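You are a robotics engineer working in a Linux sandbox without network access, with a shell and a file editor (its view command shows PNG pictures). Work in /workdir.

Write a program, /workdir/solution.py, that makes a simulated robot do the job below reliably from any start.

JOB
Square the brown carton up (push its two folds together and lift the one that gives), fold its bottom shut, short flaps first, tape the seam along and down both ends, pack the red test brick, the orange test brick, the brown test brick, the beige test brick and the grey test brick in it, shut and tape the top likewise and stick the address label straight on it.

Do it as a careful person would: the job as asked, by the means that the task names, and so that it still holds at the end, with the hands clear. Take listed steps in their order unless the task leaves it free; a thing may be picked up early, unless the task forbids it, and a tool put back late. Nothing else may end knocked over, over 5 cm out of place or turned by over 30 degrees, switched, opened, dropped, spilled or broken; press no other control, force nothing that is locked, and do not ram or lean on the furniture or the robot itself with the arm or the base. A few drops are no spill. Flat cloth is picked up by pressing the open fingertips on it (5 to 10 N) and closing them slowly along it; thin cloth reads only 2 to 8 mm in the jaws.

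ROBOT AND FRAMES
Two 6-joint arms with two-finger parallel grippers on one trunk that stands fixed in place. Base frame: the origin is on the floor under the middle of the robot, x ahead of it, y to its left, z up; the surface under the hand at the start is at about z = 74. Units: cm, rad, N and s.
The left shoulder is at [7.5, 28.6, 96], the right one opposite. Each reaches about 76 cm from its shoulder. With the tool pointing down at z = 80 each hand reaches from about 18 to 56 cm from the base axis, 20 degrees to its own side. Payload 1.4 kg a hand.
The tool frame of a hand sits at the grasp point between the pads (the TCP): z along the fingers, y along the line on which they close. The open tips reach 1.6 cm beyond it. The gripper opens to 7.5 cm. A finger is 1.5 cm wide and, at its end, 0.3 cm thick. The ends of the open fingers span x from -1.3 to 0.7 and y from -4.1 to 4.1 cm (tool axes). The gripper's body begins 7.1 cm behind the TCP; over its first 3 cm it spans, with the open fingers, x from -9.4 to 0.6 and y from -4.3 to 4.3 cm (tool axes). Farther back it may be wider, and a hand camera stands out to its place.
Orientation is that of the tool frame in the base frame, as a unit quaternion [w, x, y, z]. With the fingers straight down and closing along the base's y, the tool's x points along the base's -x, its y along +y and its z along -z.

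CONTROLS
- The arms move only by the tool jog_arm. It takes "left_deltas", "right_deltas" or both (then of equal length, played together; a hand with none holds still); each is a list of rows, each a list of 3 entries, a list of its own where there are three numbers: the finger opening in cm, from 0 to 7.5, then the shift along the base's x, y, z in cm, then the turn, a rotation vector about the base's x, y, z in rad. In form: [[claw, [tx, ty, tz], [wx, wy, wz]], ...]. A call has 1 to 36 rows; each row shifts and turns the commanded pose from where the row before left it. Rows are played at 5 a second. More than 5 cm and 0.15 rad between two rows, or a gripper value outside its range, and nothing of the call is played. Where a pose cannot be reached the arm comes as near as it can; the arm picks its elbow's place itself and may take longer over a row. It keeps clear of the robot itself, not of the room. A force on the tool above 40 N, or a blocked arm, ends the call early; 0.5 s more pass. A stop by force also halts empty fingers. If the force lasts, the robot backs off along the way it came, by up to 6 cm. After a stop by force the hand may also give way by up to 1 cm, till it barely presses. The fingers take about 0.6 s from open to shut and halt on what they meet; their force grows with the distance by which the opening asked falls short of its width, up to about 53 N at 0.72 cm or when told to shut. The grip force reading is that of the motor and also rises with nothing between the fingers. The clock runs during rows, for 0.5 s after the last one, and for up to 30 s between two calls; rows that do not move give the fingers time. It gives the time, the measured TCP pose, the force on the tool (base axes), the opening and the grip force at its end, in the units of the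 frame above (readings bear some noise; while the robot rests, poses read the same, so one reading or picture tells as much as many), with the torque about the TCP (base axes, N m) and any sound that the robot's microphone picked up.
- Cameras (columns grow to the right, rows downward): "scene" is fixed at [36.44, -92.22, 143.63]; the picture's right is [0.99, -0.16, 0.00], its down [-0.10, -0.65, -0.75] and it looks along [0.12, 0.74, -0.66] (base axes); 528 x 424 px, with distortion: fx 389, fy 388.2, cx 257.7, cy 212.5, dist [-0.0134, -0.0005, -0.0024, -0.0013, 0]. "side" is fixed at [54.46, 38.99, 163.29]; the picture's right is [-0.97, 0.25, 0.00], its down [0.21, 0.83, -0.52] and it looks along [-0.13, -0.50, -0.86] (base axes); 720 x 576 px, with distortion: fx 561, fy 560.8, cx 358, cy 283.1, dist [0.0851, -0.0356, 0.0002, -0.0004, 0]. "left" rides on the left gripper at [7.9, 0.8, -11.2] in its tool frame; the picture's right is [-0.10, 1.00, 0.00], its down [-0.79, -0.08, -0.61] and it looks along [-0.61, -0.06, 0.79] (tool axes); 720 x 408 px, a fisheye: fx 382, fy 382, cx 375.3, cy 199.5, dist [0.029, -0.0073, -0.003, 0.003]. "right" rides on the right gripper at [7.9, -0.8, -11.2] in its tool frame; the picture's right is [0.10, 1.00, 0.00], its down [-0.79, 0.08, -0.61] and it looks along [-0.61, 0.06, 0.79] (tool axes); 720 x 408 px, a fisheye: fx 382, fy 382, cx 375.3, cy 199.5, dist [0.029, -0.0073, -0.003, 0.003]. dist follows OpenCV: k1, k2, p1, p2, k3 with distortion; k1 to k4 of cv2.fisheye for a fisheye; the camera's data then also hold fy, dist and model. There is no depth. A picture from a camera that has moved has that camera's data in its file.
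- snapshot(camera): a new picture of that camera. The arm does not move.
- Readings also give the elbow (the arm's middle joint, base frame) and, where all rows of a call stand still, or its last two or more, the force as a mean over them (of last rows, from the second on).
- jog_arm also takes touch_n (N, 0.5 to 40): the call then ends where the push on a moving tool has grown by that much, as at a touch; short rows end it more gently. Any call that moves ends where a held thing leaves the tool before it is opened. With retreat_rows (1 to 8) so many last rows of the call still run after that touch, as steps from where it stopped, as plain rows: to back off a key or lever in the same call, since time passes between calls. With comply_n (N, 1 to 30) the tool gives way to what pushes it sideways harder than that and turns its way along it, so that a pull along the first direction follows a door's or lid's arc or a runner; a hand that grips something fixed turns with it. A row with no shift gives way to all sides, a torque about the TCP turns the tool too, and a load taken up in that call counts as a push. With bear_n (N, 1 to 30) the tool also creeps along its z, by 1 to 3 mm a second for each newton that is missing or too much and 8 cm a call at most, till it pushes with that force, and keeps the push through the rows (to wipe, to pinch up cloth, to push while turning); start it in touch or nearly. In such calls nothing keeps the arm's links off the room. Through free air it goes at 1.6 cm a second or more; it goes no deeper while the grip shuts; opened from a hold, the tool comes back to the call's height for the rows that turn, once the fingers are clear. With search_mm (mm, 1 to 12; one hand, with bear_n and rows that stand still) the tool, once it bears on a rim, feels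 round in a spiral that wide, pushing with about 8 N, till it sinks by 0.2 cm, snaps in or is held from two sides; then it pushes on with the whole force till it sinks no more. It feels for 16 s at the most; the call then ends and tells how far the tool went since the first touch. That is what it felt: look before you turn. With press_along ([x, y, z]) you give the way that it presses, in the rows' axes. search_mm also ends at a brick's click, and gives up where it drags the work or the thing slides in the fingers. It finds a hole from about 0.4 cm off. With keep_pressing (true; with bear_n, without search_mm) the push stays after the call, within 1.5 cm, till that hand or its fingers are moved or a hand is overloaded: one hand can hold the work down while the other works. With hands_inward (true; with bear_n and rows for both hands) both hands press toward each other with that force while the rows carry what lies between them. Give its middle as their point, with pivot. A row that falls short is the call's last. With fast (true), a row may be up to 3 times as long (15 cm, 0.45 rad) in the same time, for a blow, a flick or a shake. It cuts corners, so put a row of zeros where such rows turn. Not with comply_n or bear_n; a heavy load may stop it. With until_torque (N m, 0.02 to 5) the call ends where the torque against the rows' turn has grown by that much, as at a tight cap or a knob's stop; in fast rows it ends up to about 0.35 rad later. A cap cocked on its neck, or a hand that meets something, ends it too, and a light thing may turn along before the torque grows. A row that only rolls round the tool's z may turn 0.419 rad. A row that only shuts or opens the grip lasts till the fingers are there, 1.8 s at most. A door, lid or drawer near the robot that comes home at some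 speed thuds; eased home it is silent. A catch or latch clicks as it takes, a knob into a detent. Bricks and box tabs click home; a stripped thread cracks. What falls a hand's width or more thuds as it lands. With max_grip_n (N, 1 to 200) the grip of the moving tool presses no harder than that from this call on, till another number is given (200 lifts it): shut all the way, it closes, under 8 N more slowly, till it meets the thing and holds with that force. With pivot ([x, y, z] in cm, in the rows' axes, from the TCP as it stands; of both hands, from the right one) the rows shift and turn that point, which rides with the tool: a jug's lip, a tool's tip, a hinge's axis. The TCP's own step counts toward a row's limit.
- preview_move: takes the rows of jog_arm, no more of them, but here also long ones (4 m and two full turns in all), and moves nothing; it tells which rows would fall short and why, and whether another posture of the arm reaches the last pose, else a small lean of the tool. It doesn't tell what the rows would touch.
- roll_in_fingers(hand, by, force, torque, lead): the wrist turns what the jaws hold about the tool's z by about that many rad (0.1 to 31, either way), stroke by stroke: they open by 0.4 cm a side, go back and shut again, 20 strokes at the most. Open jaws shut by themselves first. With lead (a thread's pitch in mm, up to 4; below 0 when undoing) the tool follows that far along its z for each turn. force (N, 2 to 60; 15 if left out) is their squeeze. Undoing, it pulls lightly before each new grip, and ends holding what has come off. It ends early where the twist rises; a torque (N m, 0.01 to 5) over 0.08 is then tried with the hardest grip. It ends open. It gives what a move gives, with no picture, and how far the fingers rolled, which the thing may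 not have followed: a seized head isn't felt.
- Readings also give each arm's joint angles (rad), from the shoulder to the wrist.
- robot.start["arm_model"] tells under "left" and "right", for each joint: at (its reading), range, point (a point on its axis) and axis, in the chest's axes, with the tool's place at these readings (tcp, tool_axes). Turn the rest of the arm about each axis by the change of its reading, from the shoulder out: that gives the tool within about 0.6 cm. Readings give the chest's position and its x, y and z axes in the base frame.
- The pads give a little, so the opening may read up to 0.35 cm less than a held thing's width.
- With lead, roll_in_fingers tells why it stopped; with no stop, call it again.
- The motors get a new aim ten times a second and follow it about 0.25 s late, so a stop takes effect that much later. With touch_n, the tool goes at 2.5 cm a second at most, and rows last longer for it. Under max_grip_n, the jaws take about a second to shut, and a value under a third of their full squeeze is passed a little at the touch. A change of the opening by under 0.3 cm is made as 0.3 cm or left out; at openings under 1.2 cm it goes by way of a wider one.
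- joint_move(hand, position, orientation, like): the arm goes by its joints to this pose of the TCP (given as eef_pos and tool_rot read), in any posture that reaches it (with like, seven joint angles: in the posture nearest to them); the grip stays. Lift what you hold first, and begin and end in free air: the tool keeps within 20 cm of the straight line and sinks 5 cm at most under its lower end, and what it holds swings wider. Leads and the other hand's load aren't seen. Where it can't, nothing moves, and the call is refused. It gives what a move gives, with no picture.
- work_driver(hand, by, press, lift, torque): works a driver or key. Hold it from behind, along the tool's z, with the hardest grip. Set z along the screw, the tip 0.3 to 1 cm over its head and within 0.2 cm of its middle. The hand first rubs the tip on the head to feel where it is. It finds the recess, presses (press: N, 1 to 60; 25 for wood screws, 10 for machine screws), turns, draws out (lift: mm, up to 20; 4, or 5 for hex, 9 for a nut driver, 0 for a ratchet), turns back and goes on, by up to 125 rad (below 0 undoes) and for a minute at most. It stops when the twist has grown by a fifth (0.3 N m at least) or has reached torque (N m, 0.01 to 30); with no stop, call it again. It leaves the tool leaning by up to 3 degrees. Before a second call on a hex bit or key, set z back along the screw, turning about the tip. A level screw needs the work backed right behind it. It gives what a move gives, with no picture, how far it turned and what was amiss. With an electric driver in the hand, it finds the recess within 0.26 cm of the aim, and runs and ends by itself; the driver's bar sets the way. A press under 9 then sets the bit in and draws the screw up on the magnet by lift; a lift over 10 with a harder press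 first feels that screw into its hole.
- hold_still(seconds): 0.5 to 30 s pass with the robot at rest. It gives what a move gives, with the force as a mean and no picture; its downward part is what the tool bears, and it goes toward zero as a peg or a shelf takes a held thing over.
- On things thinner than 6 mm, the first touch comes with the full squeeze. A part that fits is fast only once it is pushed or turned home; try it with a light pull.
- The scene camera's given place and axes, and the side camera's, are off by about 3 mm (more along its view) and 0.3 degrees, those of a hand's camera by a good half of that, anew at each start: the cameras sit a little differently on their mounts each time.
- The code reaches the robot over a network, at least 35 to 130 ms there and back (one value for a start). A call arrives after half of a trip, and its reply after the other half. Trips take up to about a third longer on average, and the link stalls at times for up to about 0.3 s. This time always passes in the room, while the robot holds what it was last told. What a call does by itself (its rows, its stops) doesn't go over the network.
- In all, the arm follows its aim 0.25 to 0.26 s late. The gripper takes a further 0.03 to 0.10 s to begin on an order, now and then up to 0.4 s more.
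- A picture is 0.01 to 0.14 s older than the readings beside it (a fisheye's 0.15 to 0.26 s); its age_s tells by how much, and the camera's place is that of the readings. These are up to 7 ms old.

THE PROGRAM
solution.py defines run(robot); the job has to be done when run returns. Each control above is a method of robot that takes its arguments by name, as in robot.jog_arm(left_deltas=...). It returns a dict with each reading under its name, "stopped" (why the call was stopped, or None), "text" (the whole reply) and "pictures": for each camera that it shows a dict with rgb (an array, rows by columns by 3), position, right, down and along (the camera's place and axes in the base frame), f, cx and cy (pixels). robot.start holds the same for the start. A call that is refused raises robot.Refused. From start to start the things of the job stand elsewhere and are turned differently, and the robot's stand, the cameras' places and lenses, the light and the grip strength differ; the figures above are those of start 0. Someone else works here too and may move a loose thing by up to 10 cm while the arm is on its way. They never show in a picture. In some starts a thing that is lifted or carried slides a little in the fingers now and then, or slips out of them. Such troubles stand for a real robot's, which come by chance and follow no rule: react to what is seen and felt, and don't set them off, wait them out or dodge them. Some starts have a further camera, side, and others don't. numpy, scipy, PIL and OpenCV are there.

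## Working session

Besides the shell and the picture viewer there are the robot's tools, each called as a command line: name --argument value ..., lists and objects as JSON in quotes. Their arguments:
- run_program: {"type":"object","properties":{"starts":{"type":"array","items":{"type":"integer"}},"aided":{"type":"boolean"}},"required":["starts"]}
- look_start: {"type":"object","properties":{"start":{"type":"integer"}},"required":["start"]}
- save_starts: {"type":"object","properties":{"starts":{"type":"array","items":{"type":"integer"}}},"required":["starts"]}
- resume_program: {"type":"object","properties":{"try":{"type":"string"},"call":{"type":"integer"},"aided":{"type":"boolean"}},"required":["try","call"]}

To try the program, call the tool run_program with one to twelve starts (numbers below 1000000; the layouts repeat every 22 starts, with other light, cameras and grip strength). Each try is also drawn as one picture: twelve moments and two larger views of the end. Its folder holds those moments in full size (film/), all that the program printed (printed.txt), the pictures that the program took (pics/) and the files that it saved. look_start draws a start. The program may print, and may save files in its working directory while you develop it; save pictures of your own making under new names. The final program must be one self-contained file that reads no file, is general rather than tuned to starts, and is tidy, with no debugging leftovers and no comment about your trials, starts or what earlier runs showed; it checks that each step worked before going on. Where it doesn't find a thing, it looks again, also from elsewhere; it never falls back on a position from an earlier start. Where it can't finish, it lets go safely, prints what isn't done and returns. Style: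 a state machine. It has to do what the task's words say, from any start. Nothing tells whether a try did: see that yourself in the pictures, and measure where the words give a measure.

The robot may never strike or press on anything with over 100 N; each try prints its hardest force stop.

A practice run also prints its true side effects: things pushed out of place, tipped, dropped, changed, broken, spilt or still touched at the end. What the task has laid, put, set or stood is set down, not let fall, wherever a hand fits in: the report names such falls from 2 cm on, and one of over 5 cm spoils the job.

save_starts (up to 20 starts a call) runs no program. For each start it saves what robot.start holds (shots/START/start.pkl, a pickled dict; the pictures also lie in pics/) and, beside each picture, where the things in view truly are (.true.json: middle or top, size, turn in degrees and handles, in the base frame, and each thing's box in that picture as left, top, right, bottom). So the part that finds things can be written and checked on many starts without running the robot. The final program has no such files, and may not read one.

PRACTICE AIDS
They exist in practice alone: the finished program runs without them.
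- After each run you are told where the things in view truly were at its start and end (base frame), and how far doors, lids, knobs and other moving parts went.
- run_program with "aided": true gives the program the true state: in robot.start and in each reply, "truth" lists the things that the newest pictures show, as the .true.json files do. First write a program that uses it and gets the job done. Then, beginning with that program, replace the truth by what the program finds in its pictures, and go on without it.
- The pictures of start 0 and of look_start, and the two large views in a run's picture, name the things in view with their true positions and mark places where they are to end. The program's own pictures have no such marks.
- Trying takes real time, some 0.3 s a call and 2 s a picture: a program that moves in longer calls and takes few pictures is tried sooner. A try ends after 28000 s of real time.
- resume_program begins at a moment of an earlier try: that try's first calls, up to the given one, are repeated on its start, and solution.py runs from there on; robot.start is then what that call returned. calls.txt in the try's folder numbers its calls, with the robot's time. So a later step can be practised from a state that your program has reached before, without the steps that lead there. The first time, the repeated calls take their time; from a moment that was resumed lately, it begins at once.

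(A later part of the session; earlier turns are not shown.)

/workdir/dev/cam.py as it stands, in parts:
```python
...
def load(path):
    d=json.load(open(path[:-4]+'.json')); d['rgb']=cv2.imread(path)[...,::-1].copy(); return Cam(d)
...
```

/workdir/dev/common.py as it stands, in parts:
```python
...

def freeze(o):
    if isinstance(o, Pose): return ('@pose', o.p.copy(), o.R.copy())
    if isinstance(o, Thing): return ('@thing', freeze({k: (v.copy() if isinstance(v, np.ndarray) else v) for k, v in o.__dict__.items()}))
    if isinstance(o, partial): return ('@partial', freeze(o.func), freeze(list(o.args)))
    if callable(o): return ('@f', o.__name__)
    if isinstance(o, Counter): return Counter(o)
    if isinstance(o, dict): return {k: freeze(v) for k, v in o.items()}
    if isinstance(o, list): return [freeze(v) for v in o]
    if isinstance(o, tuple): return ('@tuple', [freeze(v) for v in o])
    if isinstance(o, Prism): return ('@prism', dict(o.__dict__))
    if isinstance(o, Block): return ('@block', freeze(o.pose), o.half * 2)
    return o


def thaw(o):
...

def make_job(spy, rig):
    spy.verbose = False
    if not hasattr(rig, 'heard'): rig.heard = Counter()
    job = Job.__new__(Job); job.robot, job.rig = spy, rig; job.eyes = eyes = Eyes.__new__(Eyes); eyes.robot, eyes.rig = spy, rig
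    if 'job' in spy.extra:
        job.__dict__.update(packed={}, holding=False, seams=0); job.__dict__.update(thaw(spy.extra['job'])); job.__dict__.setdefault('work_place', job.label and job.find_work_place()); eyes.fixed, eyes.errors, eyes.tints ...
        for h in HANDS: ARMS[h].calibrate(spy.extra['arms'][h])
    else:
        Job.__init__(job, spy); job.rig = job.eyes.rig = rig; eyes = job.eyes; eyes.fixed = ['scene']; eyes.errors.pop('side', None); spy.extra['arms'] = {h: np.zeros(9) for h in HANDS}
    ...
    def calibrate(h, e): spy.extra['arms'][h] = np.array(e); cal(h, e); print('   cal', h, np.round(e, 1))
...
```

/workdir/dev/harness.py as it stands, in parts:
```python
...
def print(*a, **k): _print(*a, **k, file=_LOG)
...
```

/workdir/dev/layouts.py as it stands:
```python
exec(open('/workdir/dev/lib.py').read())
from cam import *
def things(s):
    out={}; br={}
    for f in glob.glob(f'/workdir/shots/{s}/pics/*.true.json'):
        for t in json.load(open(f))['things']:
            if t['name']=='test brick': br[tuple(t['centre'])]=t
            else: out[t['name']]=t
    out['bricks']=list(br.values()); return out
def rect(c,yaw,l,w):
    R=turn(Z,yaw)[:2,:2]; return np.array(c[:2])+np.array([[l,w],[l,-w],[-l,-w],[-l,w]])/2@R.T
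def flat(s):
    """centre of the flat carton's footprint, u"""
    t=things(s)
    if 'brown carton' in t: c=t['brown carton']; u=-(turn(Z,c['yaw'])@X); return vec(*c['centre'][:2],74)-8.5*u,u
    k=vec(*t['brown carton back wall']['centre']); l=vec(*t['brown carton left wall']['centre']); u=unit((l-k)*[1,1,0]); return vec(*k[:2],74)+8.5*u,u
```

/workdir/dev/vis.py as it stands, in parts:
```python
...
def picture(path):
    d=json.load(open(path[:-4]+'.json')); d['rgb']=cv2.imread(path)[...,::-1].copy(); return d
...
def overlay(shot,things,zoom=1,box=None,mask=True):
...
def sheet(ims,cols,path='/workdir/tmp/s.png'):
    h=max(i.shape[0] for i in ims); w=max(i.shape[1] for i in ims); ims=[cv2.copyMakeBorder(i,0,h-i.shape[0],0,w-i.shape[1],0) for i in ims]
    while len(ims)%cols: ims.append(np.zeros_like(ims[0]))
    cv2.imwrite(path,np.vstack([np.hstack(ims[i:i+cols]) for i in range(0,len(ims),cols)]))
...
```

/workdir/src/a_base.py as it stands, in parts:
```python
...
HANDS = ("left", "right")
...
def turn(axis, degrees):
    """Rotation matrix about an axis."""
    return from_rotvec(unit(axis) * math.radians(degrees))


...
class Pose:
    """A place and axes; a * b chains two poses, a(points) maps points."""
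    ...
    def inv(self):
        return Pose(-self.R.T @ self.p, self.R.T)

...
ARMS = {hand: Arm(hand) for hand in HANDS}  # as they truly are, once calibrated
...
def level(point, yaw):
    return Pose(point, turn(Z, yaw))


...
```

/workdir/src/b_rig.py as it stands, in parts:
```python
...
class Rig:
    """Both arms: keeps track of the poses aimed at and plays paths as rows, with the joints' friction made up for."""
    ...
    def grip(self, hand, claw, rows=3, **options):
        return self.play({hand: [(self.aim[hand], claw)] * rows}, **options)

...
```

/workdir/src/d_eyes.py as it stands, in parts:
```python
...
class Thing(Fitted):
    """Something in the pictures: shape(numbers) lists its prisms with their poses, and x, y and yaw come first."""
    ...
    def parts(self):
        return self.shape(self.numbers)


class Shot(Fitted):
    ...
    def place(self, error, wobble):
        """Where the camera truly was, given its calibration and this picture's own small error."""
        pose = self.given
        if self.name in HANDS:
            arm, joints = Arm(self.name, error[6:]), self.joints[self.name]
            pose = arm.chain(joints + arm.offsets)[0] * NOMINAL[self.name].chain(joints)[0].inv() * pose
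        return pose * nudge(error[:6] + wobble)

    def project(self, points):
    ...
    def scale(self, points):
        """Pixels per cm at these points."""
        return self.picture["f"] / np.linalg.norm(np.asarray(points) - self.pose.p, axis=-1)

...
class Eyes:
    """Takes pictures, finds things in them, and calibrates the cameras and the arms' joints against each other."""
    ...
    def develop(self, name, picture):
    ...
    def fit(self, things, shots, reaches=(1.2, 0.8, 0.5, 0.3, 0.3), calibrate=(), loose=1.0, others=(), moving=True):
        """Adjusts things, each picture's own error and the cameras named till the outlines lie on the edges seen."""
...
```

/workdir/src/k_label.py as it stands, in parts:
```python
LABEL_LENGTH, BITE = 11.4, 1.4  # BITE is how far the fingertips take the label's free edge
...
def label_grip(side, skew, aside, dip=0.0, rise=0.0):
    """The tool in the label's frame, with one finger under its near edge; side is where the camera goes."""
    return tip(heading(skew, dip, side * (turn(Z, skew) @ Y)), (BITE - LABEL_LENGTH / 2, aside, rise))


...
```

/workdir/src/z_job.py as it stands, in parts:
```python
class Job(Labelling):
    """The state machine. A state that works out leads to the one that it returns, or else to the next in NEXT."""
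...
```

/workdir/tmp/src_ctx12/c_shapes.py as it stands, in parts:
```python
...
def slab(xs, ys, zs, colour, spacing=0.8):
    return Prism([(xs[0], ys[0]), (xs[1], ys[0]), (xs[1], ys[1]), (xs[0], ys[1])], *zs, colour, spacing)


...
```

View /workdir/tmp/s.png

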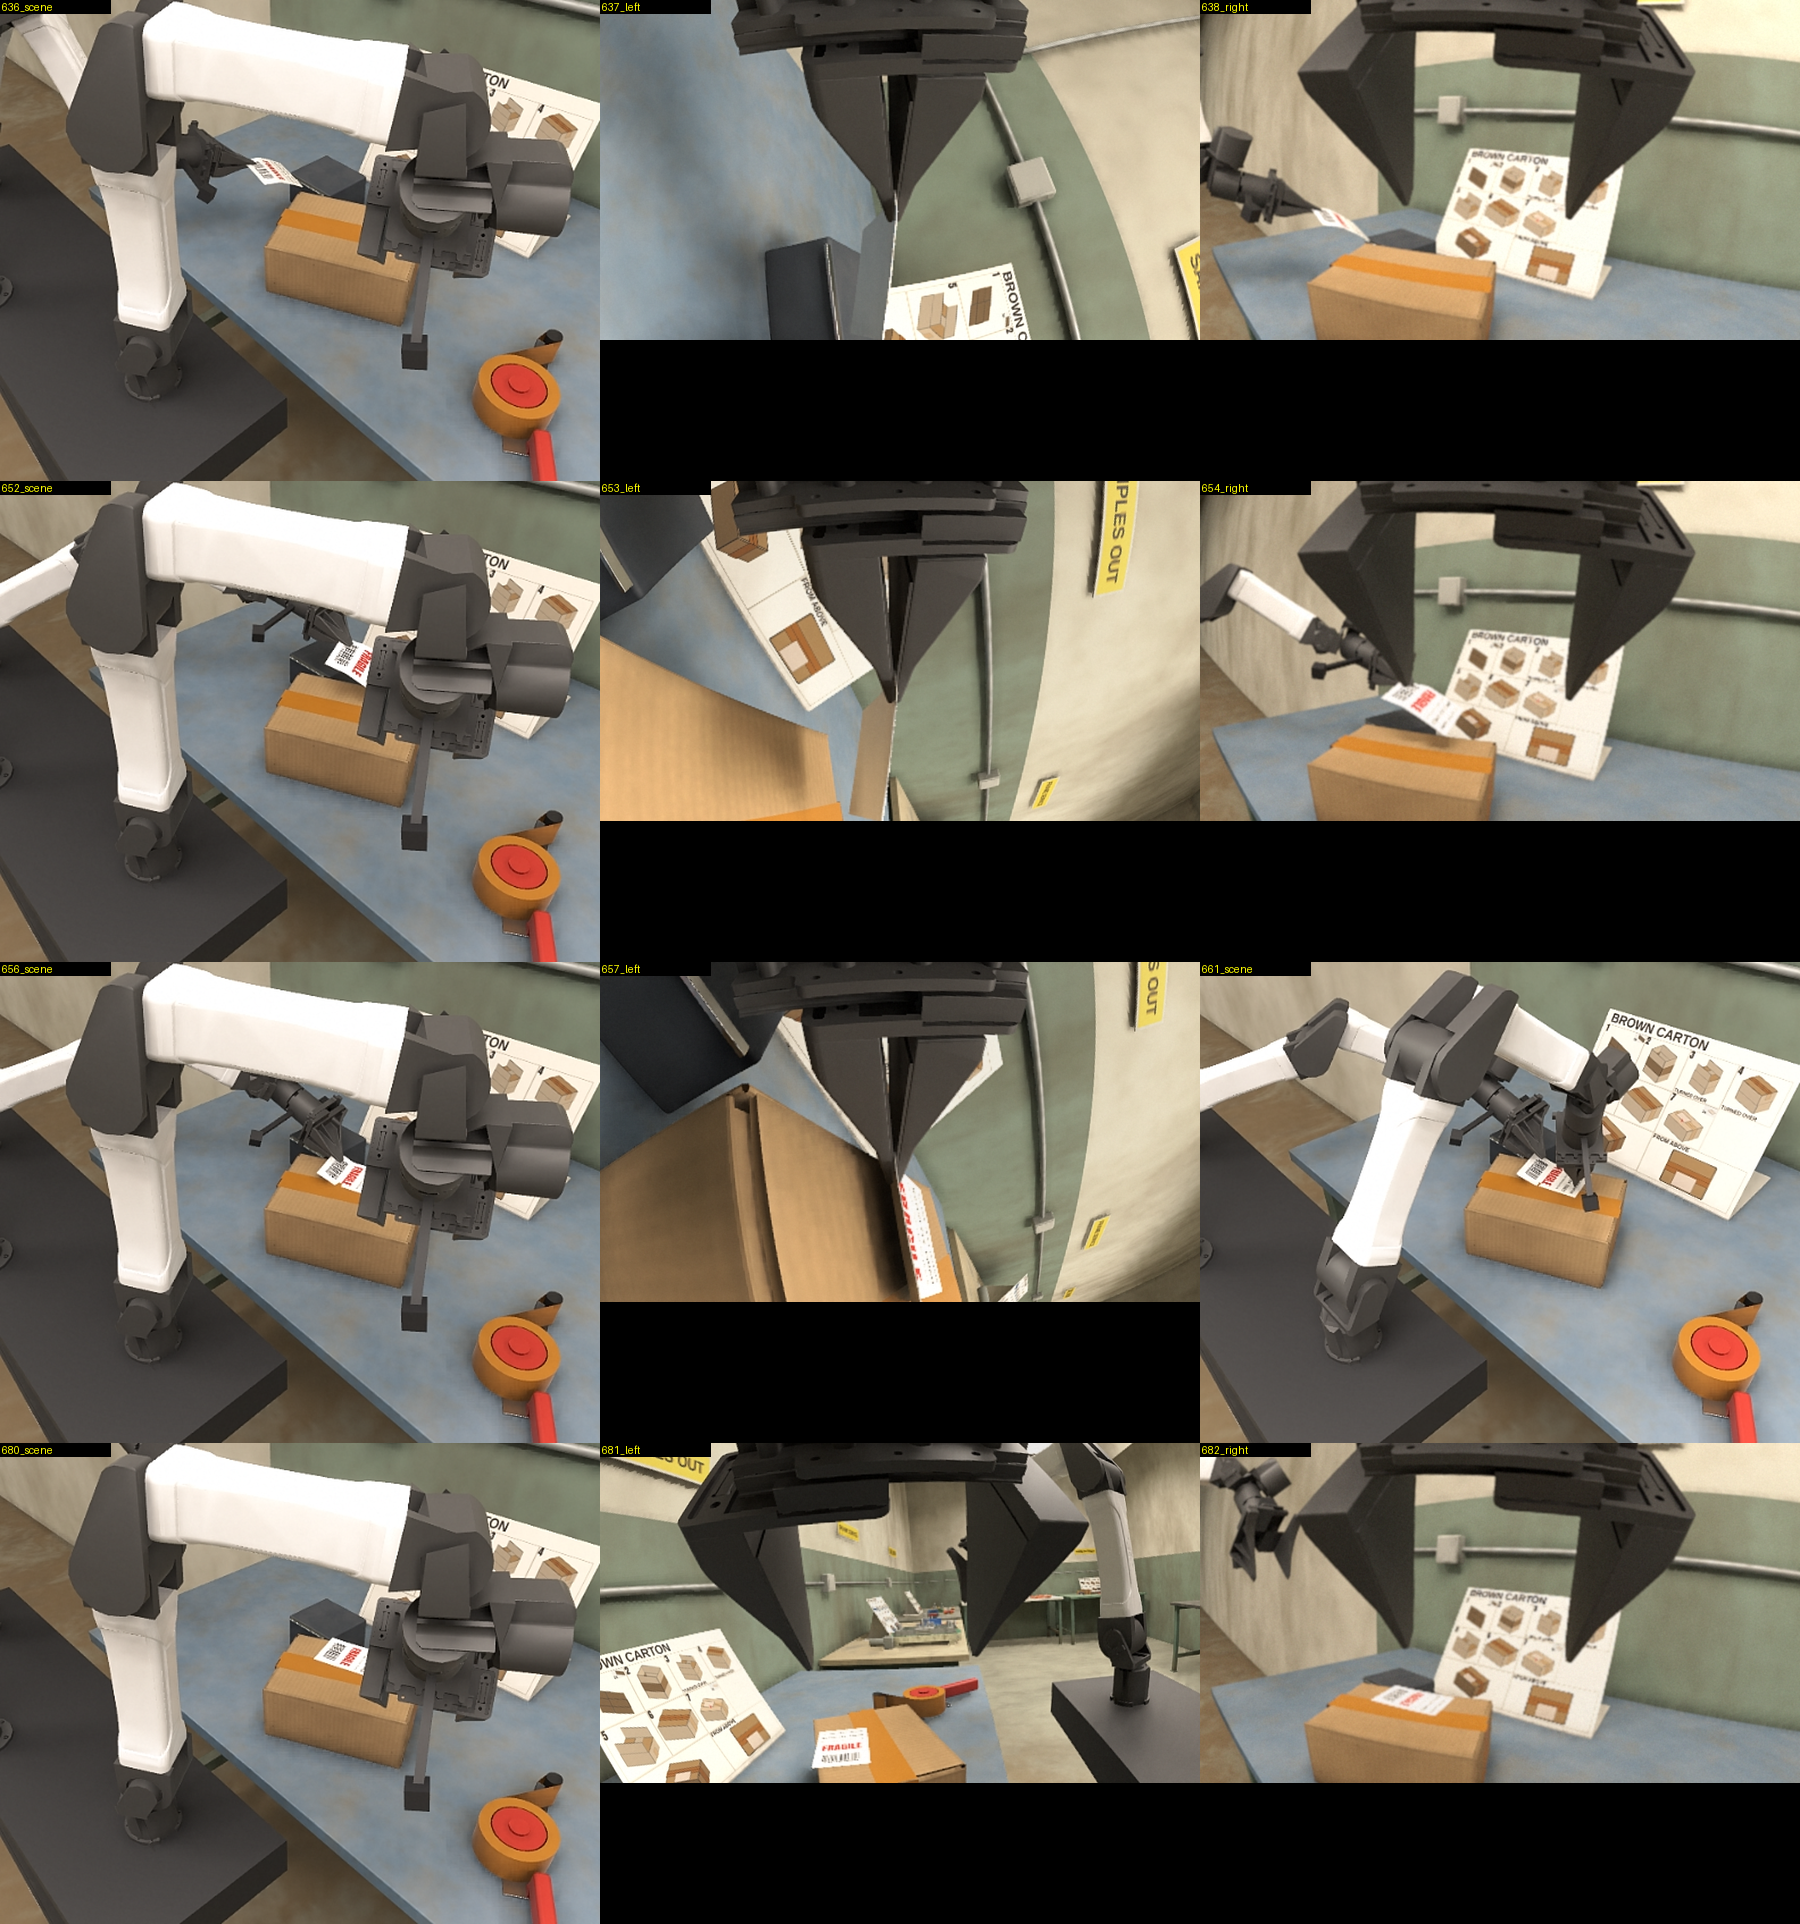

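```bash
cd /workdir && grep -l "ckpt" tmp/*.py dev/*.py; cat dev/lib.py; cat tmp/t22.py; sed -n 1,203p src/a_base.py
```

```text
tmp/c1.py
tmp/t22.py
tmp/t30.py
dev/harness.py
dev/ident.py
import sys,pickle,glob,json
sys.path.insert(0,'/workdir/dev')
for _f in sorted(glob.glob('/workdir/src/*.py')): exec(open(_f).read())
np.set_printoptions(precision=2, suppress=True, linewidth=200)
def scatter(x,y,c=None,title='',size=(300,400)):
    H,W=size; im=np.full((H,W,3),255,np.uint8); x=np.array(x); y=np.array(y)
    x0,x1,y0,y1=min(x.min(),0),max(x.max(),0),min(y.min(),0),max(y.max(),0)
    f=lambda a,b:(int(15+(a-x0)/(x1-x0+1e-9)*(W-30)),int(H-15-(b-y0)/(y1-y0+1e-9)*(H-40)))
    cv2.line(im,f(x0,0),f(x1,0),(180,180,180)); cv2.line(im,f(0,y0),f(0,y1),(180,180,180))
    for i in range(len(x)): cv2.circle(im,f(x[i],y[i]),2,(0,0,220) if c is not None and c[i] else (200,0,0),-1)
    cv2.putText(im,'%s x %.1f..%.1f y %.1f..%.1f'%(title,x0,x1,y0,y1),(4,14),0,.45,(0,0,0)); cv2.rectangle(im,(0,0),(W-1,H-1),(0,0,0)); return im
import pickle,sys
m,s=pickle.load(open('runs/%s/ckpt.pkl'%sys.argv[1],'rb'))
for n in map(int,sys.argv[2:]):
    l=pickle.loads(s[n])['last']
    print(n,[t[:420] for t in l['text'].split('\n') if not t.startswith(('left_','chest','right_g','right_m','right_t','right_elbow','time'))])
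import itertools
import math
import re
from collections import Counter
from contextlib import suppress
from functools import lru_cache, partial

import cv2
import numpy as np
from scipy.optimize import least_squares
from scipy.spatial.transform import Rotation

X, Y, Z = np.eye(3)
HANDS = ("left", "right")
OPEN = 7.5
TABLE = 74.0
TIP = np.array([0, 0, 1.6])


def vec(*v):
    return np.array(v, float)


def unit(v):
    v = np.asarray(v, float)
    return v / np.linalg.norm(v)


def from_rotvec(v):
    return cv2.Rodrigues(np.array(v, float))[0]


def rotvec(R):
    return Rotation.from_matrix(R).as_rotvec()


def turn(axis, degrees):
    """Rotation matrix about an axis."""
    return from_rotvec(unit(axis) * math.radians(degrees))


def frame(z, x_hint):
    """Tool axes with the fingers along z and the camera's side towards x_hint."""
    z = unit(z)
    x = unit(np.asarray(x_hint, float) - z * np.dot(x_hint, z))
    return np.column_stack([x, np.cross(z, x), z])


def wrap(degrees, period=360.0):
    return (degrees + period / 2) % period - period / 2


class Pose:
    """A place and axes; a * b chains two poses, a(points) maps points."""

    def __init__(self, p=(0, 0, 0), R=None):
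        self.p = np.array(p, float)
        self.R = np.eye(3) if R is None else np.array(R, float)

    def __mul__(self, other):
        return Pose(self.p + self.R @ other.p, self.R @ other.R)

    def __call__(self, points):
        return np.asarray(points, float) @ self.R.T + self.p

    def inv(self):
        return Pose(-self.R.T @ self.p, self.R.T)

    def shifted(self, d):
        return Pose(self.p + np.asarray(d, float), self.R)

    def turned(self, R, about=None):
        about = self.p if about is None else np.asarray(about, float)
        return Pose(about + R @ (self.p - about), R @ self.R)

    def towards(self, other, t):
        return Pose(self.p + t * (other.p - self.p), from_rotvec(t * rotvec(other.R @ self.R.T)) @ self.R)

    def gap(self, other):
        """Distance in cm and angle in degrees to another pose."""
        return np.linalg.norm(other.p - self.p), math.degrees(np.linalg.norm(rotvec(other.R @ self.R.T)))


class Arm:
    """The six joints of one arm in closed form; the left arm mirrors the right."""

    LIMITS = np.array([[-148, 173], [-88, 118], [14, 175], [-88, 88], [2, 178], [-118, 118]], float)
    RESERVE = np.array([[3, -3], [3, -3], [12, -3], [3, -3], [3, -3], [3, -3]], float)
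    SPRINGS = np.radians([8000, 8000, 8000, 1000, 1000, 1000])  # N cm per degree
    UPPER, FORE, FORE_TILT, WRIST, HAND, OFFSET = 26.4, 25.22, 13.76, 7.4, 16.63, 4.4

    def __init__(self, hand, error=np.zeros(9)):
        self.sign = 1 if hand == "right" else -1
        self.calibrate(error)

    def calibrate(self, error):
        """error holds the degrees by which each joint stands beyond its reading, then the tool's shift in mid reach."""
        self.offsets = np.array(error[:6], float)
        self.limits = self.LIMITS + self.offsets[:, None]
        self.base = vec(6, -30 * self.sign, 96)
        middle = Pose((38, -18 * self.sign, 85), frame(-Z, -X))
        self.base = self.base + middle.p + error[6:9] - self.chain(self.solve(middle)[0] + self.offsets)[0].p

    def solve(self, pose):
        """Joint angles in degrees for a pose, and the reach left over in cm."""
        x, _, z = pose.R.T
        wrist = pose.p - self.OFFSET * x - self.HAND * z - self.base
        out = unit(vec(wrist[0], wrist[1], 0))
        pitch = math.atan2(-z[2], z @ out)
        yaw = math.asin(np.clip(z @ np.cross(Z, out), -1, 1))
        under = -math.sin(pitch) * out - math.cos(pitch) * Z
        roll = math.atan2(np.cross(under, x) @ z, under @ x)
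        r, h = wrist @ out - 2 - self.WRIST * math.cos(pitch), wrist[2] + self.WRIST * math.sin(pitch)
        span = math.hypot(r, h)
        bend = math.acos(np.clip((span ** 2 - self.UPPER ** 2 - self.FORE ** 2) / (2 * self.UPPER * self.FORE), -1, 1))
        lean = math.atan2(r, h) - math.atan2(self.FORE * math.sin(bend), self.UPPER + self.FORE * math.cos(bend))
        swing, lean, bend, pitch, yaw, roll = np.degrees([math.atan2(out[1], out[0]), lean, bend, pitch, yaw, roll])
        elbow = bend + self.FORE_TILT
        q = vec(self.sign * swing, lean, elbow, wrap(pitch - lean - elbow + 90), 90 - self.sign * yaw, self.sign * roll)
        return q, self.UPPER + self.FORE - span

    def chain(self, q):
        """The tool's pose at these joint angles, with each joint's axis and a point on it."""
        s = self.sign
        R, at = turn(Z, s * q[0]), self.base
        axes, points = [s * Z], [at]
        links = [(2 * X, Y, q[1]), (self.UPPER * Z, Y, q[2] - 90),
                 (self.FORE * (turn(Y, -self.FORE_TILT) @ X), Y, q[3]),
                 (self.WRIST * X, -s * Z, q[4] - 90), (0 * X, s * X, q[5])]
        for link, axis, angle in links:
            at = at + R @ link
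            axes.append(R @ axis)
            points.append(at)
            R = R @ turn(axis, angle)
        tool = Pose(at, R) * Pose((self.HAND, 0, -self.OFFSET), frame(X, -Z))
        return tool, np.array(axes), np.array(points)

    def lean(self, pose, force, at=None):
        """The command under which the soft arm rests at a pose while it exerts a force at a point."""
        q, _ = self.solve(pose)
        tool, axes, points = self.chain(q)
        at = pose(TIP) if at is None else at
        bent = self.chain(q + np.cross(axes, at - points) @ force / self.SPRINGS)[0]
        return bent * tool.inv() * pose

    def nearest(self, pose):
        """The pose itself if it is within reach, else one that keeps its fingertips and gives up some of its turn."""
        low, high = (self.limits + self.RESERVE).T
        q, spare = self.solve(pose)
        if spare > 0 and (low <= q).all() and (q <= high).all():
            return pose

        def miss(angles):
            tool = self.chain(angles)[0]
            return np.r_[tool(TIP) - pose(TIP), 4 * rotvec(tool.R @ pose.R.T)]

        return self.chain(least_squares(miss, np.clip(q, low + 0.1, high - 0.1), bounds=(low, high), max_nfev=25).x)[0]

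    def swing(self, start, end):
        """The poses, one a row, on the way from one pose to another with every joint turning evenly."""
        a, b = (self.solve(self.nearest(pose))[0] for pose in (start, end))
        count = max(1, math.ceil(np.abs(b - a).max() / 6))
        return [self.chain(a + (i + 1) / count * (b - a))[0] for i in range(count)]

    def margin(self, *poses):
        """Degrees to the nearest joint limit over these poses; a cm of spare reach counts as ten."""
        worst = np.inf
        for pose in poses:
            q, spare = self.solve(pose)
            worst = min(worst, (q - self.limits[:, 0]).min(), (self.limits[:, 1] - q).min(), 10 * spare)
        return worst


ARMS = {hand: Arm(hand) for hand in HANDS}  # as they truly are, once calibrated
NOMINAL = {hand: Arm(hand) for hand in HANDS}  # as the robot takes them to be


def tip(R, point):
    """The tool pose with these axes whose fingertips are at a point."""
    return Pose(np.asarray(point, float) - R @ TIP, R)


def heading(azimuth, dip, camera=-Z):
    """Tool axes with the fingers pointing along an azimuth and so many degrees below the horizon."""
    return frame(turn(Z, azimuth) @ turn(Y, dip) @ X, camera)


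def plumb(ahead, left):
    """Tool axes with the camera to the left and the fingers pointing down, swung ahead and left by so many degrees."""
    return turn(Y, -ahead) @ turn(X, left) @ frame(-Z, Y)


def level(point, yaw):
    return Pose(point, turn(Z, yaw))


def yaw_of(pose):
    return math.degrees(math.atan2(pose.R[1, 0], pose.R[0, 0]))


def nudge(step):
    """A small pose from a shift in cm and a rotation vector in degrees."""
    return Pose(step[:3], from_rotvec(np.radians(step[3:6])))
```

```bash
cd /workdir && cat src/j_pack.py src/c_clear.py; sed -n 575,582p runs/071_start154/calls.txt | cut -c1-200
```

```text
def lying_shape(numbers):
    """The carton on its side, with its bottom taped and its open top towards the robot."""
    return carton(on_table(numbers) * LYING, SPREAD, SHUT, numbers[3])


def brick_at(numbers):
    return on_table(numbers, BRICK[2] / 2)


def brick_grip(side, lean, offset, skew=0.0, tilt=0.0):
    """The tool in a brick's frame: the camera towards one end (side), the fingers leaning that way and set off along it.

    skew and tilt turn the jaws out of line with the brick, which comes into line as they close."""
    return level((0, 0, 0), 90 - 90 * side) * tip(turn(Z, skew) @ turn(X, tilt) @ turn(Y, -lean) @ frame(-Z, X), (offset, 0, -0.3))


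def held_brick(colour, pose, numbers):
    return brick(pose * nudge(numbers), colour)


HOVER = 6.5
WATCH = Pose((32, 44, 104), heading(-35, 30))  # where the left hand waits while the right one packs
# The bricks lie in one layer, in two rows. A row has its place along the seam and the lean and offset of the grip that
# fits in there. Each of its slots has a place across the seam, the place that the brick is pushed to, and the hand's tilt.
ROWS = ((-6.0, (-18, 2.0), ((5.1, 5.1, 22), (-0.4, 1.2, 4), (-4.3, -4.3, -9))),
        (4.2, (4, -2.4), ((4.0, 4.0, 22), (-2.4, -2.4, 0))))


class Packing(Taping):
    """Turning the carton upright and putting the bricks in it."""

    def lay_over(self):
        """The fingertips squeeze the end walls near an upper corner; lifted there, the carton swings on to its side."""
        rig, y = self.rig, self.work_place[1]

        def tips(axis, left, right, squeeze=9.0, gap=0.0):
            poses = {"right": (-1, heading(*right) @ turn(Z, 30)), "left": (1, heading(*left) @ turn(Z, 20))}
            return {hand: ARMS[hand].lean(axis * tip(R, (0, side * (LENGTH / 2 + 0.55 + gap), 0)), axis.R @ vec(0, -side * squeeze, 0.07 * squeeze))
                    for hand, (side, R) in poses.items()}

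        def start(squeeze, gap=0.0):
            return tips(self.box * Pose((-6.5, 0, -5)), (-115, 20), (20, 22), squeeze, gap)

        def move(*steps, speed):
            return rig.move(**{hand: [step[hand] for step in steps] for hand in HANDS}, speed=speed, spin=3, rest=2)

        self.carton.numbers[3:] = 90
        self.ready({"left": OPEN, "right": OPEN}, lambda: VIEW_CARTON)
        for hand, pose in start(0, 3).items():
            self.travel(hand, pose, 0)
        rig.settle(**start(0, 3))
        move(start(0), start(9), speed=0.7)
        span = np.linalg.norm(rig.pose("left")(TIP) - rig.pose("right")(TIP))
        self.note("squeezed %.1f" % span, ["scene"])
        if abs(span - LENGTH - 1) > 2.5:
            raise Setback("the carton is not between the fingertips", "seek_carton")
        end = level((46, y - 1, TABLE + WIDTH - 2.4), 6), (-90, 18), (40, 28)
        move(tips(level((38.5, y - 2, TABLE + 15), 8), (-100, 18), (35, 26)), tips(level((40, y - 2, TABLE + 22), 6), (-90, 18), (34, 35)), speed=1)
        self.note("lifted", ["scene"])
        move(tips(level((43.5, y - 1.5, TABLE + 21.5), 6), (-90, 18), (34, 35)), tips(*end), speed=0.7)
        self.note("lowered", ["scene"])
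        move(tips(*end, 0), tips(*end, 0, 3), speed=1)
        self.carton = Thing(lying_shape, (46, y - 1, 6, 90), (1,))
        self.travel("left", VIEW_CARTON["left"], OPEN)
        if not self.look(self.carton, "left", "scene", count=60):
            raise Setback("the carton does not lie on its side", "seek_carton")

    def stand_upright(self):
        self.tip_up(WALL / 2 + BOARD, 5)
        self.carton, self.upright = standing(True, self.work_place, SPREAD), True
        self.inspect()

    def comfort(self, hand, pose, blocks):
        """1 where a hand has reach and room to spare for a brick, and below 0 where it has not enough."""
        margin = ARMS[hand].margin(pose, pose.shifted(HOVER * Z))
        if margin < 4:
            return margin / 8 - 1
        balls = arm_balls(hand, pose, 6.5)
        return min(margin / 8, ease(hand, pose) / 8, clearance(balls, blocks) / 1.2, clearance(balls[balls[:, 3] > 0.7], ROOM) / 1.2, 1)

    def choose(self, place, blocks, ways):
        """Of the ways to take a brick (cost, hand, grip's numbers, ...), the best one and its merit."""
        best = (-np.inf, None)
        for cost, hand, grip, *rest in sorted(ways, key=lambda way: way[0]):
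            if 1 - cost <= best[0]:
                break
            merit = self.comfort(hand, brick_at(place) * brick_grip(*grip), blocks) - cost
            best = max(best, (merit, (hand, grip, *rest)), key=lambda way: way[0])
        return best

    def packing_grips(self):
        """The ways in which the right hand can take a brick so that it goes into a row that is not yet full."""
        return [(abs(skew) / 60 + abs(more) / 30, "right", (side, lean + more, offset, skew), row)
                for row, (_, (lean, offset), slots) in enumerate(ROWS) if list(self.packed.values()).count(row) < len(slots)
                for side in (1, -1) for skew in (0, 12, -12) for more in (0, 6, -6)]

    def pick_brick(self, colour, hand, grip):
        rig, thing = self.rig, self.bricks[colour]
        claw = min(OPEN, 6.5 + np.abs(grip[3:]).sum() / 20)
        before = brick_at(thing.numbers)
        self.travel(hand, (before * brick_grip(*grip)).shifted(HOVER * Z), claw)
        rig.settle(**{hand: (before * brick_grip(*grip)).shifted(HOVER * Z)})
        rest = [other for other in self.bricks.values() if other is not thing]
        found = self.look(thing, hand, wide=18, others=self.carton.parts() + [part for other in rest for part in other.parts()])
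        if not found or any(np.linalg.norm(other.numbers[:2] - thing.numbers[:2]) < 3.5 for other in rest):
            raise Setback(f"the {colour} brick was not where it had been", "seek_bricks")
        if np.greater(before.gap(brick_at(thing.numbers)), (2, 12)).any():
            raise Setback(f"the {colour} brick has been moved")
        pose = brick_at(thing.numbers) * brick_grip(*grip)
        rig.move(**{hand: [pose.shifted(3.5 * Z), pose]}, speed=1.2, rest=2)
        rig.grip(hand, 0)
        self.loads[hand], self.brick_grip = brick(brick_grip(*grip[:3]).inv(), colour), grip[:3]
        if rig.width(hand) > 2.8:
            rig.move(**{hand: pose.shifted(4.5 * Z)}, speed=1.5)
        self.note("picked %s w%.2f" % (colour, rig.width(hand)))
        self.check_brick(hand)

    def check_brick(self, hand):
        if not 2.8 < self.rig.width(hand) < 5.2 or "left the tool" in self.rig.last["text"]:
            self.rig.grip(hand, 6.5)
            self.loads[hand] = []
            raise Setback("the brick is not in the hand", "seek_bricks")

    def pass_brick(self, colour, blocks):
        """Picks a brick up, to be set down where the right hand can take it for packing."""
        thing = self.bricks[colour]
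        ways = [(abs(lean) / 150 + abs(offset) / 20 + abs(skew) / 60 + abs(tilt) / 45 + self.tries % 3 * (side == 1) / 10, hand, (side, lean, offset, skew, tilt))
                for hand in HANDS for side in (1, -1) for lean in (0, 15, -15, 30, -30, -45) for offset in (0, 2.2, -2.2)
                for skew in (0, 14, -14, 28, -28) for tilt in (0, 8, -8, 16, -16, 24, -24)]
        merit, (hand, grip) = self.choose(thing.numbers, blocks, ways)
        best = (-np.inf, None)
        for x, y in sorted(itertools.product(range(35, 54, 3), range(-9, 16, 3)), key=lambda p: math.hypot(p[0] - 40, p[1] - 1)):
            for yaw in sorted(range(0, 360, 20), key=lambda a: abs(wrap(a - thing.numbers[2]))):
                points = body_points(brick_shape(colour, (x, y, yaw))[:1])
                worth = min(points[:, 0].min() - 32.5, self.comfort(hand, brick_at((x, y, yaw)) * brick_grip(*grip[:3]), blocks))
                if worth > best[0]:
                    worth = min(worth, clearance(points, blocks) / 2.5, self.choose((x, y, yaw), blocks, self.packing_grips())[0])
                    best = max(best, (worth, vec(x, y, yaw)), key=lambda spot: spot[0])
            if best[0] > 0.9:
                break
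        self.note("pass %s %s %s %.2f to %s %.2f" % (colour, hand, grip, merit, best[1], best[0]))
        self.pick_brick(colour, hand, grip)
        self.errand = colour, hand, best[1]

    def set_brick(self):
        """Sets the brick that is being passed down on the table."""
        rig, (colour, hand, place) = self.rig, self.errand
        pose = brick_at(place) * brick_grip(*self.brick_grip)
        self.check_brick(hand)
        self.travel(hand, pose.shifted(4.5 * Z))
        self.check_brick(hand)
        rig.settle(**{hand: pose.shifted(4.5 * Z)})
        rig.move(**{hand: pose.shifted(1.2 * Z)}, speed=1.2, rest=0)
        rig.move(**{hand: pose.shifted(-0.3 * Z)}, speed=0.4, rest=2)
        rig.grip(hand, 6.5)
        self.loads[hand], self.bricks[colour].numbers = [], place.copy()
        self.visits[colour] += 1
        rig.move(**{hand: pose.shifted(HOVER * Z)}, speed=2)

    def put_brick(self):
        """Lowers the brick in the right hand between the open flaps and sets it on the carton's floor."""
        rig, (colour, row) = self.rig, self.errand
        along, (lean, offset), slots = ROWS[row]
        across, pushed, tilt = slots[list(self.packed.values()).count(row)]
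        grip = brick_grip(1, lean, offset)

        def lying(across, along, height, tilt):
            edge = BRICK[1] / 2 * abs(math.sin(math.radians(tilt)))
            return self.box * Pose((across, along, BOARD - WALL + BRICK[2] / 2 + height + 0.85 * edge), turn(Y, -tilt) @ turn(Z, 90))

        def way_in():
            return [lying(1, along / 3, 20.5, 22) * grip, lying(across / 3, along * 0.6, 12, 6 + tilt / 3) * grip,
                    lying(across * 0.8, along * 0.9, 7, tilt) * grip, lying(across, along, 4, tilt) * grip]

        for _ in range(3):
            before = self.box
            self.check_brick("right")
            self.travel("right", way_in()[0])
            self.check_brick("right")
            rig.settle(right=way_in()[0])
            held = Thing(partial(held_brick, colour, rig.pose("right") * grip.inv()), np.zeros(6), (1, 0.2, 0.7, 3, 8, 3))
            shots = self.eyes.shoot("right", "scene")
            self.eyes.fit([held], shots[:1], (1.5, 1.0, 0.6, 0.3))
            if self.eyes.refind(self.carton, shots, 60, held.parts(), unfold=False) and np.less(before.gap(self.box), (2, 7)).all():
                break
        else:
            raise Setback("the carton was not where it had been", "seek_carton")
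        self.note("held %s %d/%d" % (held.numbers, held.matched, held.seen))
        along -= np.clip(held.numbers[0], -1.2, 1.2) / 2 if held.sure(20) else 0
        rig.move(right=way_in()[1:], speed=2, spin=4, rest=0)
        self.check_brick("right")
        rig.move(right=[lying(across, along, 1, tilt) * grip], speed=1, rest=0)
        rig.move(right=[lying(place, along, 0, tilt) * grip for place in (across, pushed)], speed=0.4, rest=2)
        self.note("down %s" % (self.box.inv() * rig.pose("right") * grip.inv()).p.round(1), ["right"])
        rig.grip("right", 5.3)
        self.loads["right"], self.packed[colour] = [], row
        del self.bricks[colour]
        rig.move(right=rig.aim["right"] * Pose(-3 * Z), speed=1, rest=0)
        rig.move(right=way_in()[-2::-1], speed=2.5)

    def pack(self):
        """Picks up the next brick, for the carton or for a place from which it can be packed."""
        colour = next((colour for colour in BRICK_COLOURS if colour not in self.packed), None)
        if colour is None:
            return "short_flaps"
        if self.astray() and self.visits["shift_carton"] < 4:
            raise Setback("the carton has been moved", "shift_carton")
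        blocks = self.obstacles(colour) + blocks_of(self.carton.parts())
        merit, (_, grip, row) = self.choose(self.bricks[colour].numbers, blocks, self.packing_grips())
        if merit < 0.55 - 0.25 * self.visits[colour]:
            self.travel("right", VIEW_CARTON["right"], OPEN)
            self.pass_brick(colour, blocks)
            return "set_brick"
        self.note("pack %s %s row %d %.2f" % (colour, grip, row, merit))
        self.travel("left", WATCH, OPEN)
        self.pick_brick(colour, "right", grip)
        self.errand = colour, row
        return "put_brick"


class Block:
    """An upright or tilted box that the hands keep clear of."""

    def __init__(self, pose, size):
        self.pose, self.half = pose, np.asarray(size, float) / 2

    def distance(self, points):
        q = np.abs(self.pose.inv()(points)) - self.half
        return np.linalg.norm(np.maximum(q, 0), axis=-1) + np.minimum(q.max(-1), 0)


def blocks_of(parts):
    """A block round each of a thing's parts."""
    return [Block(pose * Pose((prism.corners.min(0) + prism.corners.max(0)) / 2), np.ptp(prism.corners, axis=0)) for pose, prism in parts]


@lru_cache(maxsize=64)
def finger_balls(opening):
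    """Spheres (x, y, z, radius) in the tool frame that fill the two wedge-shaped fingers."""
    balls = []
    for t in np.linspace(0, 1, 9):
        r = 0.15 + 1.2 * t
        for x in np.linspace(0.7 - r, -1.3 - 8.1 * t + r, 2 + int(4 * t)):
            balls += [(x, side * (opening / 2 + r), 1.45 - 8.4 * t, r) for side in (1, -1)]
    return np.array(balls)


def arm_balls(hand, pose, opening):
    """Spheres in the base frame that fill the fingers, the hand, its camera, the wrist and the forearm."""
    arm = ARMS[hand]
    own = [(x, y, -8.6, 1.6) for x in (-7.9, -5.6, -3.2, -0.9) for y in (-2.8, 0, 2.8)]
    own += [(-4.4, 0, z, 3.1) for z in (-11.5, -14)]
    own += [(x, -0.1 * arm.sign * x, -11.8, 0.7) for x in np.linspace(0, 7, 6)] + [(8.6, -0.8 * arm.sign, -12.1, 2.0)]
    balls = np.vstack([finger_balls(opening), own])
    balls[:, :3] = pose(balls[:, :3])
    _, axes, at = arm.chain(arm.solve(pose)[0])
    up, fore = -arm.sign * axes[4], unit(turn(axes[2], arm.FORE_TILT) @ (at[3] - at[2]))
    rest = [(*at[4], 3.6), (*(at[4] + 4 * up), 3.4), (*(at[4] + 7.5 * up), 3.0), (*at[3], 4.0)]
    rest += [(*(at[3] - t * fore), 3.2) for t in np.linspace(4, 24, 6)]
    rest += [(*(at[1] + t * (at[2] - at[1])), 4.2) for t in np.linspace(0, 1, 7)]
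    return np.vstack([balls, rest])


def clearance(balls, blocks):
    """The least gap between spheres and blocks."""
    return min(((block.distance(balls[:, :3]) - balls[:, 3]).min() for block in blocks), default=np.inf)


def apart(balls, others):
    """The least gap between two sets of spheres."""
    return (np.linalg.norm(balls[:, None, :3] - others[:, :3], axis=2) - balls[:, 3:] - others[:, 3]).min()


PLATE = Block(Pose((3.5, 0, 87)), (27, 88, 5))  # the arms' own mounting plate


def ease(hand, *poses):
    """The least margin, in degrees, to the arm's limits; a cm of room to the robot's own body counts as five."""
    worst = ARMS[hand].margin(*poses)
    for pose in poses:
        balls = arm_balls(hand, pose, 3)
        worst = min(worst, 5 * min(apart(balls[:-13], balls[-7:]), clearance(balls[:-7], [PLATE]) - 1))
    return worst
575 1289.5 s jog_arm
576 1289.6 s snapshot
577 1291.0 s jog_arm
578 1297.0 s jog_arm
579 1297.0 s snapshot
580 1297.1 s snapshot
581 1297.2 s snapshot
582 1301.5 s jog_arm
```

```bash
cd /workdir && cat >> dev/vis.py <<'E'

_H=open('/workdir/dev/harness.py').read(); _C=open('/workdir/dev/common.py').read(); exec(_C[_C.index('def freeze'):_C.index('def make_job')])
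_CK={}
def state_at(run,n):
    if run not in _CK: _CK[run]=pickle.load(open(f'/workdir/runs/{run}/ckpt.pkl','rb'))[1]
    return pickle.loads(_CK[run][n])
def restore(run,n):
    st=state_at(run,n); j=Job.__new__(Job); j.__dict__.update(thaw(st['extra']['job']))
    for h in HANDS: ARMS[h].calibrate(st['extra']['arms'][h])
    rig=Rig.__new__(Rig); rig.last=st['last']; rig.claw=st['claw']; rig.aim={h:Pose(*st['aim'][h]) for h in HANDS}; j.rig=rig
    e=Eyes.__new__(Eyes); e.rig=rig; e.fixed,e.errors,e.tints=st['extra']['eyes']; j.eyes=e; j.note=lambda *a,**k: print('   note',a[0]); return j
def pic_path(run,n):
    snaps=[int(l.split()[0]) for l in open(f'/workdir/runs/{run}/calls.txt') if 'snapshot' in l]
    pics=sorted(glob.glob(f'/workdir/runs/{run}/pics/*.png'),key=lambda p:int(p.split('/')[-1].split('_')[0]))
    return pics[snaps.index(n)-len(snaps)]
def shots_at(run,*ns):
    j=restore(run,ns[0]); out=[]
    for n in ns:
        p=pic_path(run,n); out.append(j.eyes.develop(p.split('_')[-1][:-4],picture(p)))
    return j,out
E
cat > tmp/t46.py <<'E'
exec(open('/workdir/dev/vis.py').read())
PIECE=slab((0,2.28),(-3.8,3.8),(-.02,.02),'white')
def held2(hand,grip,n):
    pose=hand*label_grip(*grip).inv()*level((BITE-LABEL_LENGTH/2+n[0],grip[2]+n[1],0),n[2])*Pose((-BITE,-grip[2],0)); parts=[]
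    for bend in (0,n[3]*.5+n[4]/4,n[3]*.3+n[4]/4,n[3]*.15+n[4]/4,n[3]*.05+n[4]/4):
        pose=pose*Pose(R=turn(Y,bend)); parts.append((pose,PIECE)); pose=pose*Pose(2.28*X)
    return parts
ims=[]
for ns in ((579,580,581),(587,588,589),(595,596,597)):
    j,shots=shots_at('071_start154',*ns)
    for f,init,sp in ((held_label,(0,0,0,15),(0.7,0.7,5,10)),(held2,(0,0,0,20,0),(0.7,0.7,5,15,8))):
        t=Thing(partial(f,j.rig.pose('left'),j.label_grip),init,sp)
        for s in shots: s.wobble[:]=0
        j.eyes.fit([t],shots,(2.5,1.8,1.2,.8,.5,.3)); print(ns,f.__name__,t.numbers,t.matched,t.seen,[(s.matched,s.seen) for s in shots])
    c=t.parts()[2][0].p
    for s in shots:
        u=s.project(c[None])[0].astype(int); w=int(np.clip(s.scale(c)*8,40,130)); x0,y0=max(0,u[0]-w),max(0,u[1]-w)
        ims.append(overlay(s,[t],zoom=200/w,box=(x0,y0,x0+2*w,y0+2*w)))
sheet(ims,3)
E
python3 tmp/t46.py
```

```text
(579, 580, 581) held_label [ 1.48 -0.89  4.53 20.03] 38 106 [(18, 41), (5, 25), (15, 40)]
(579, 580, 581) held2 [ -0.95  -1.8  -15.16  11.98  10.62] 61 128 [(22, 48), (6, 22), (33, 58)]
(587, 588, 589) held_label [ 0.13 -0.86  5.39 22.04] 30 74 [(9, 13), (3, 24), (18, 37)]
(587, 588, 589) held2 [  1.35  -1.9  -12.06   4.36  -1.3 ] 40 88 [(8, 15), (19, 31), (13, 42)]
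(595, 596, 597) held_label [ 0.11 -0.74  8.36 21.45] 33 78 [(8, 11), (5, 30), (20, 37)]
(595, 596, 597) held2 [ 0.01 -1.69  6.05 30.11  2.35] 30 80 [(12, 16), (6, 23), (12, 41)]
```

View /workdir/tmp/s.png

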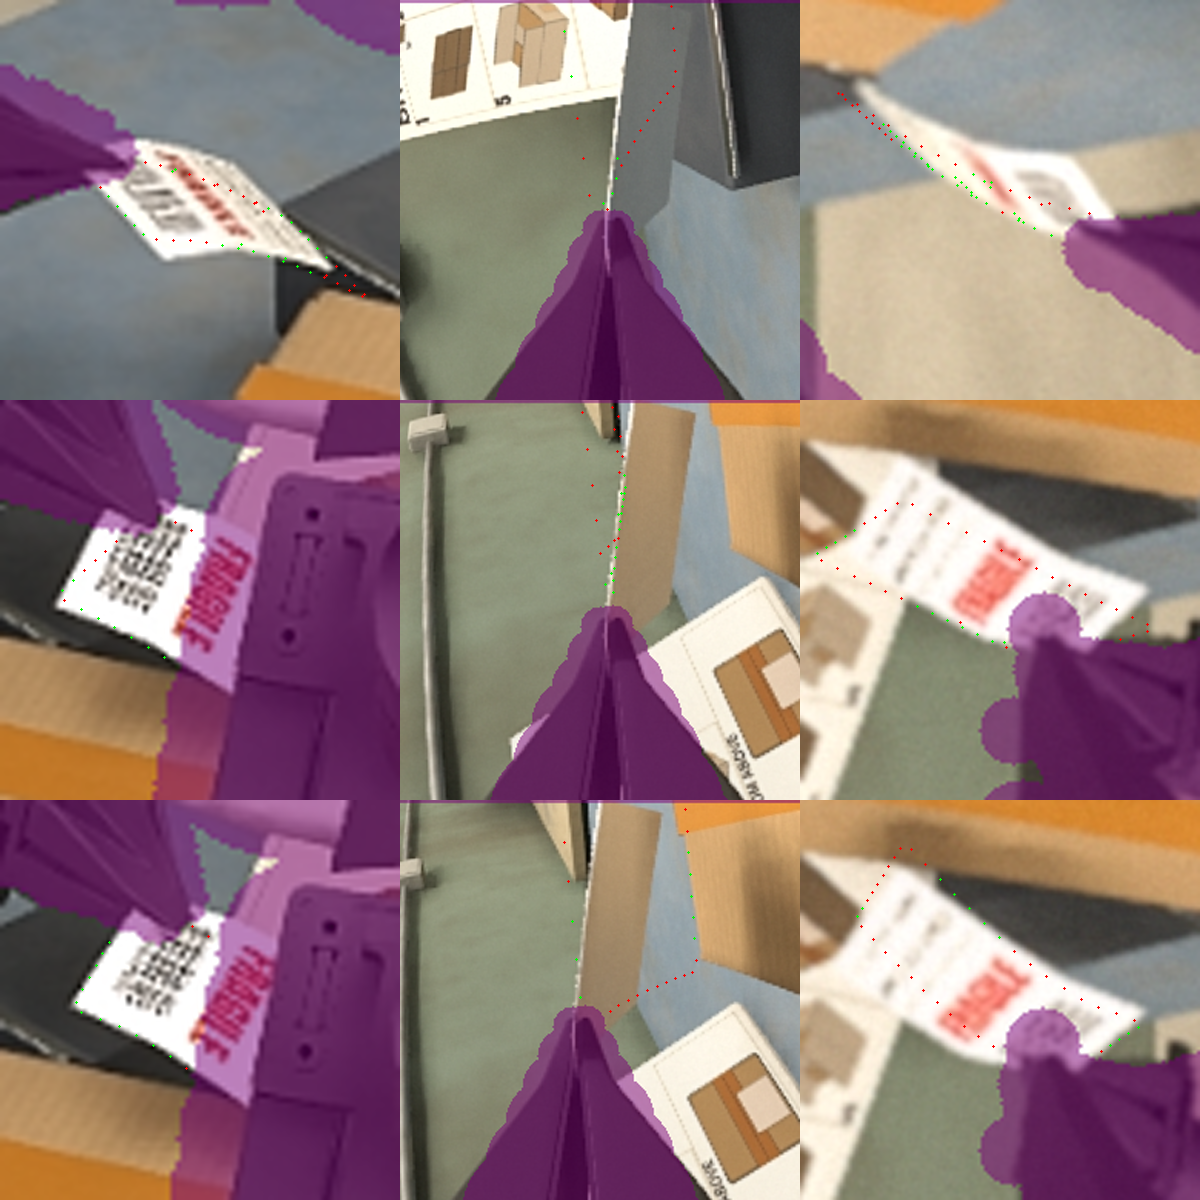

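```bash
cd /workdir && cat > tmp/t46.py <<'E'
exec(open('/workdir/dev/vis.py').read())
def mk(N):
    L=11.4/N; PIECE=slab((0,L),(-3.8,3.8),(-.02,.02),'white',.5)
    def held2(hand,grip,n):
        pose=hand*label_grip(*grip).inv()*level((BITE-LABEL_LENGTH/2+n[0],grip[2]+n[1],0),n[2])*Pose((-BITE,-grip[2],0)); parts=[]
        for bend in (0,*n[3:]):
            pose=pose*Pose(R=turn(Y,bend)); parts.append((pose,PIECE)); pose=pose*Pose(L*X)
        return parts
    return held2
ims=[]
for ns in ((579,581),(587,589),(595,597)):
    j,shots=shots_at('071_start154',*ns)
    for N in (4,3):
      for b in (10,25):
        t=Thing(partial(mk(N),j.rig.pose('left'),j.label_grip),(0,0,0,b,*[5]*(N-2)),(0.7,0.7,5,*[15]*(N-1)))
        for s in shots: s.wobble[:]=0
        j.eyes.fit([t],shots,(1.5,1.2,.8,.5,.3)); print(ns,N,t.numbers,t.matched,t.seen,[(s.matched,s.seen) for s in shots])
    t.numbers[:3]=0
    for s in shots: s.wobble[:]=0; s.pose=s.place(j.eyes.errors[s.name],s.wobble)
    c=t.parts()[1][0].p
    for s in shots:
        u=s.project(c[None])[0].astype(int); w=int(np.clip(s.scale(c)*8,40,130)); x0,y0=max(0,u[0]-w),max(0,u[1]-w)
        ims.append(overlay(s,[t],zoom=200/w,box=(x0,y0,x0+2*w,y0+2*w),mask=False))
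sheet(ims,3)
for n in (571,575,581,597,598,603,605,625):
    tr=state_at('071_start154',n)['last'].get('truth'); print(n,[{k:v for k,v in t.items() if k!='box'} for t in (tr['things'] if isinstance(tr,dict) else tr or []) if 'label' in t['name']])
E
python3 tmp/t46.py
```

```text
(579, 581) 4 [  0.44  -0.1  -14.62   9.57  10.23  28.26] 121 182 [(52, 82), (69, 100)]
(579, 581) 4 [ 0.5   0.14  1.88 17.5  10.51 14.77] 99 170 [(32, 87), (67, 83)]
(579, 581) 3 [ -0.44   0.18 -16.8    8.93  20.54] 85 147 [(38, 66), (47, 81)]
(579, 581) 3 [-0.22 -0.2  -4.72 13.36 30.85] 120 169 [(47, 79), (73, 90)]
(587, 589) 4 [ 0.12 -2.01  2.2   6.79 -6.59 -2.18] 38 93 [(22, 25), (16, 68)]
(587, 589) 4 [ 0.46 -1.96 -3.31  4.83 29.9  -7.32] 40 91 [(19, 25), (21, 66)]
(587, 589) 3 [  0.18  -1.98   1.43  10.25 -19.7 ] 44 92 [(22, 25), (22, 67)]
(587, 589) 3 [ 0.38 -1.99 -2.04 12.21 25.48] 41 90 [(21, 26), (20, 64)]
(595, 597) 4 [ 0.33 -1.68 -0.18  4.27 21.31 11.84] 39 89 [(20, 24), (19, 65)]
(595, 597) 4 [ 0.4  -1.65 -1.49  5.01 29.36 -4.32] 42 90 [(20, 25), (22, 65)]
(595, 597) 3 [  0.2   -1.75   3.66   8.39 -13.04] 47 91 [(20, 25), (27, 66)]
(595, 597) 3 [ 0.42 -1.64 -1.43 11.98 27.86] 39 88 [(19, 25), (20, 63)]
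571 []
575 []
581 []
597 []
598 []
603 []
605 []
625 []
```

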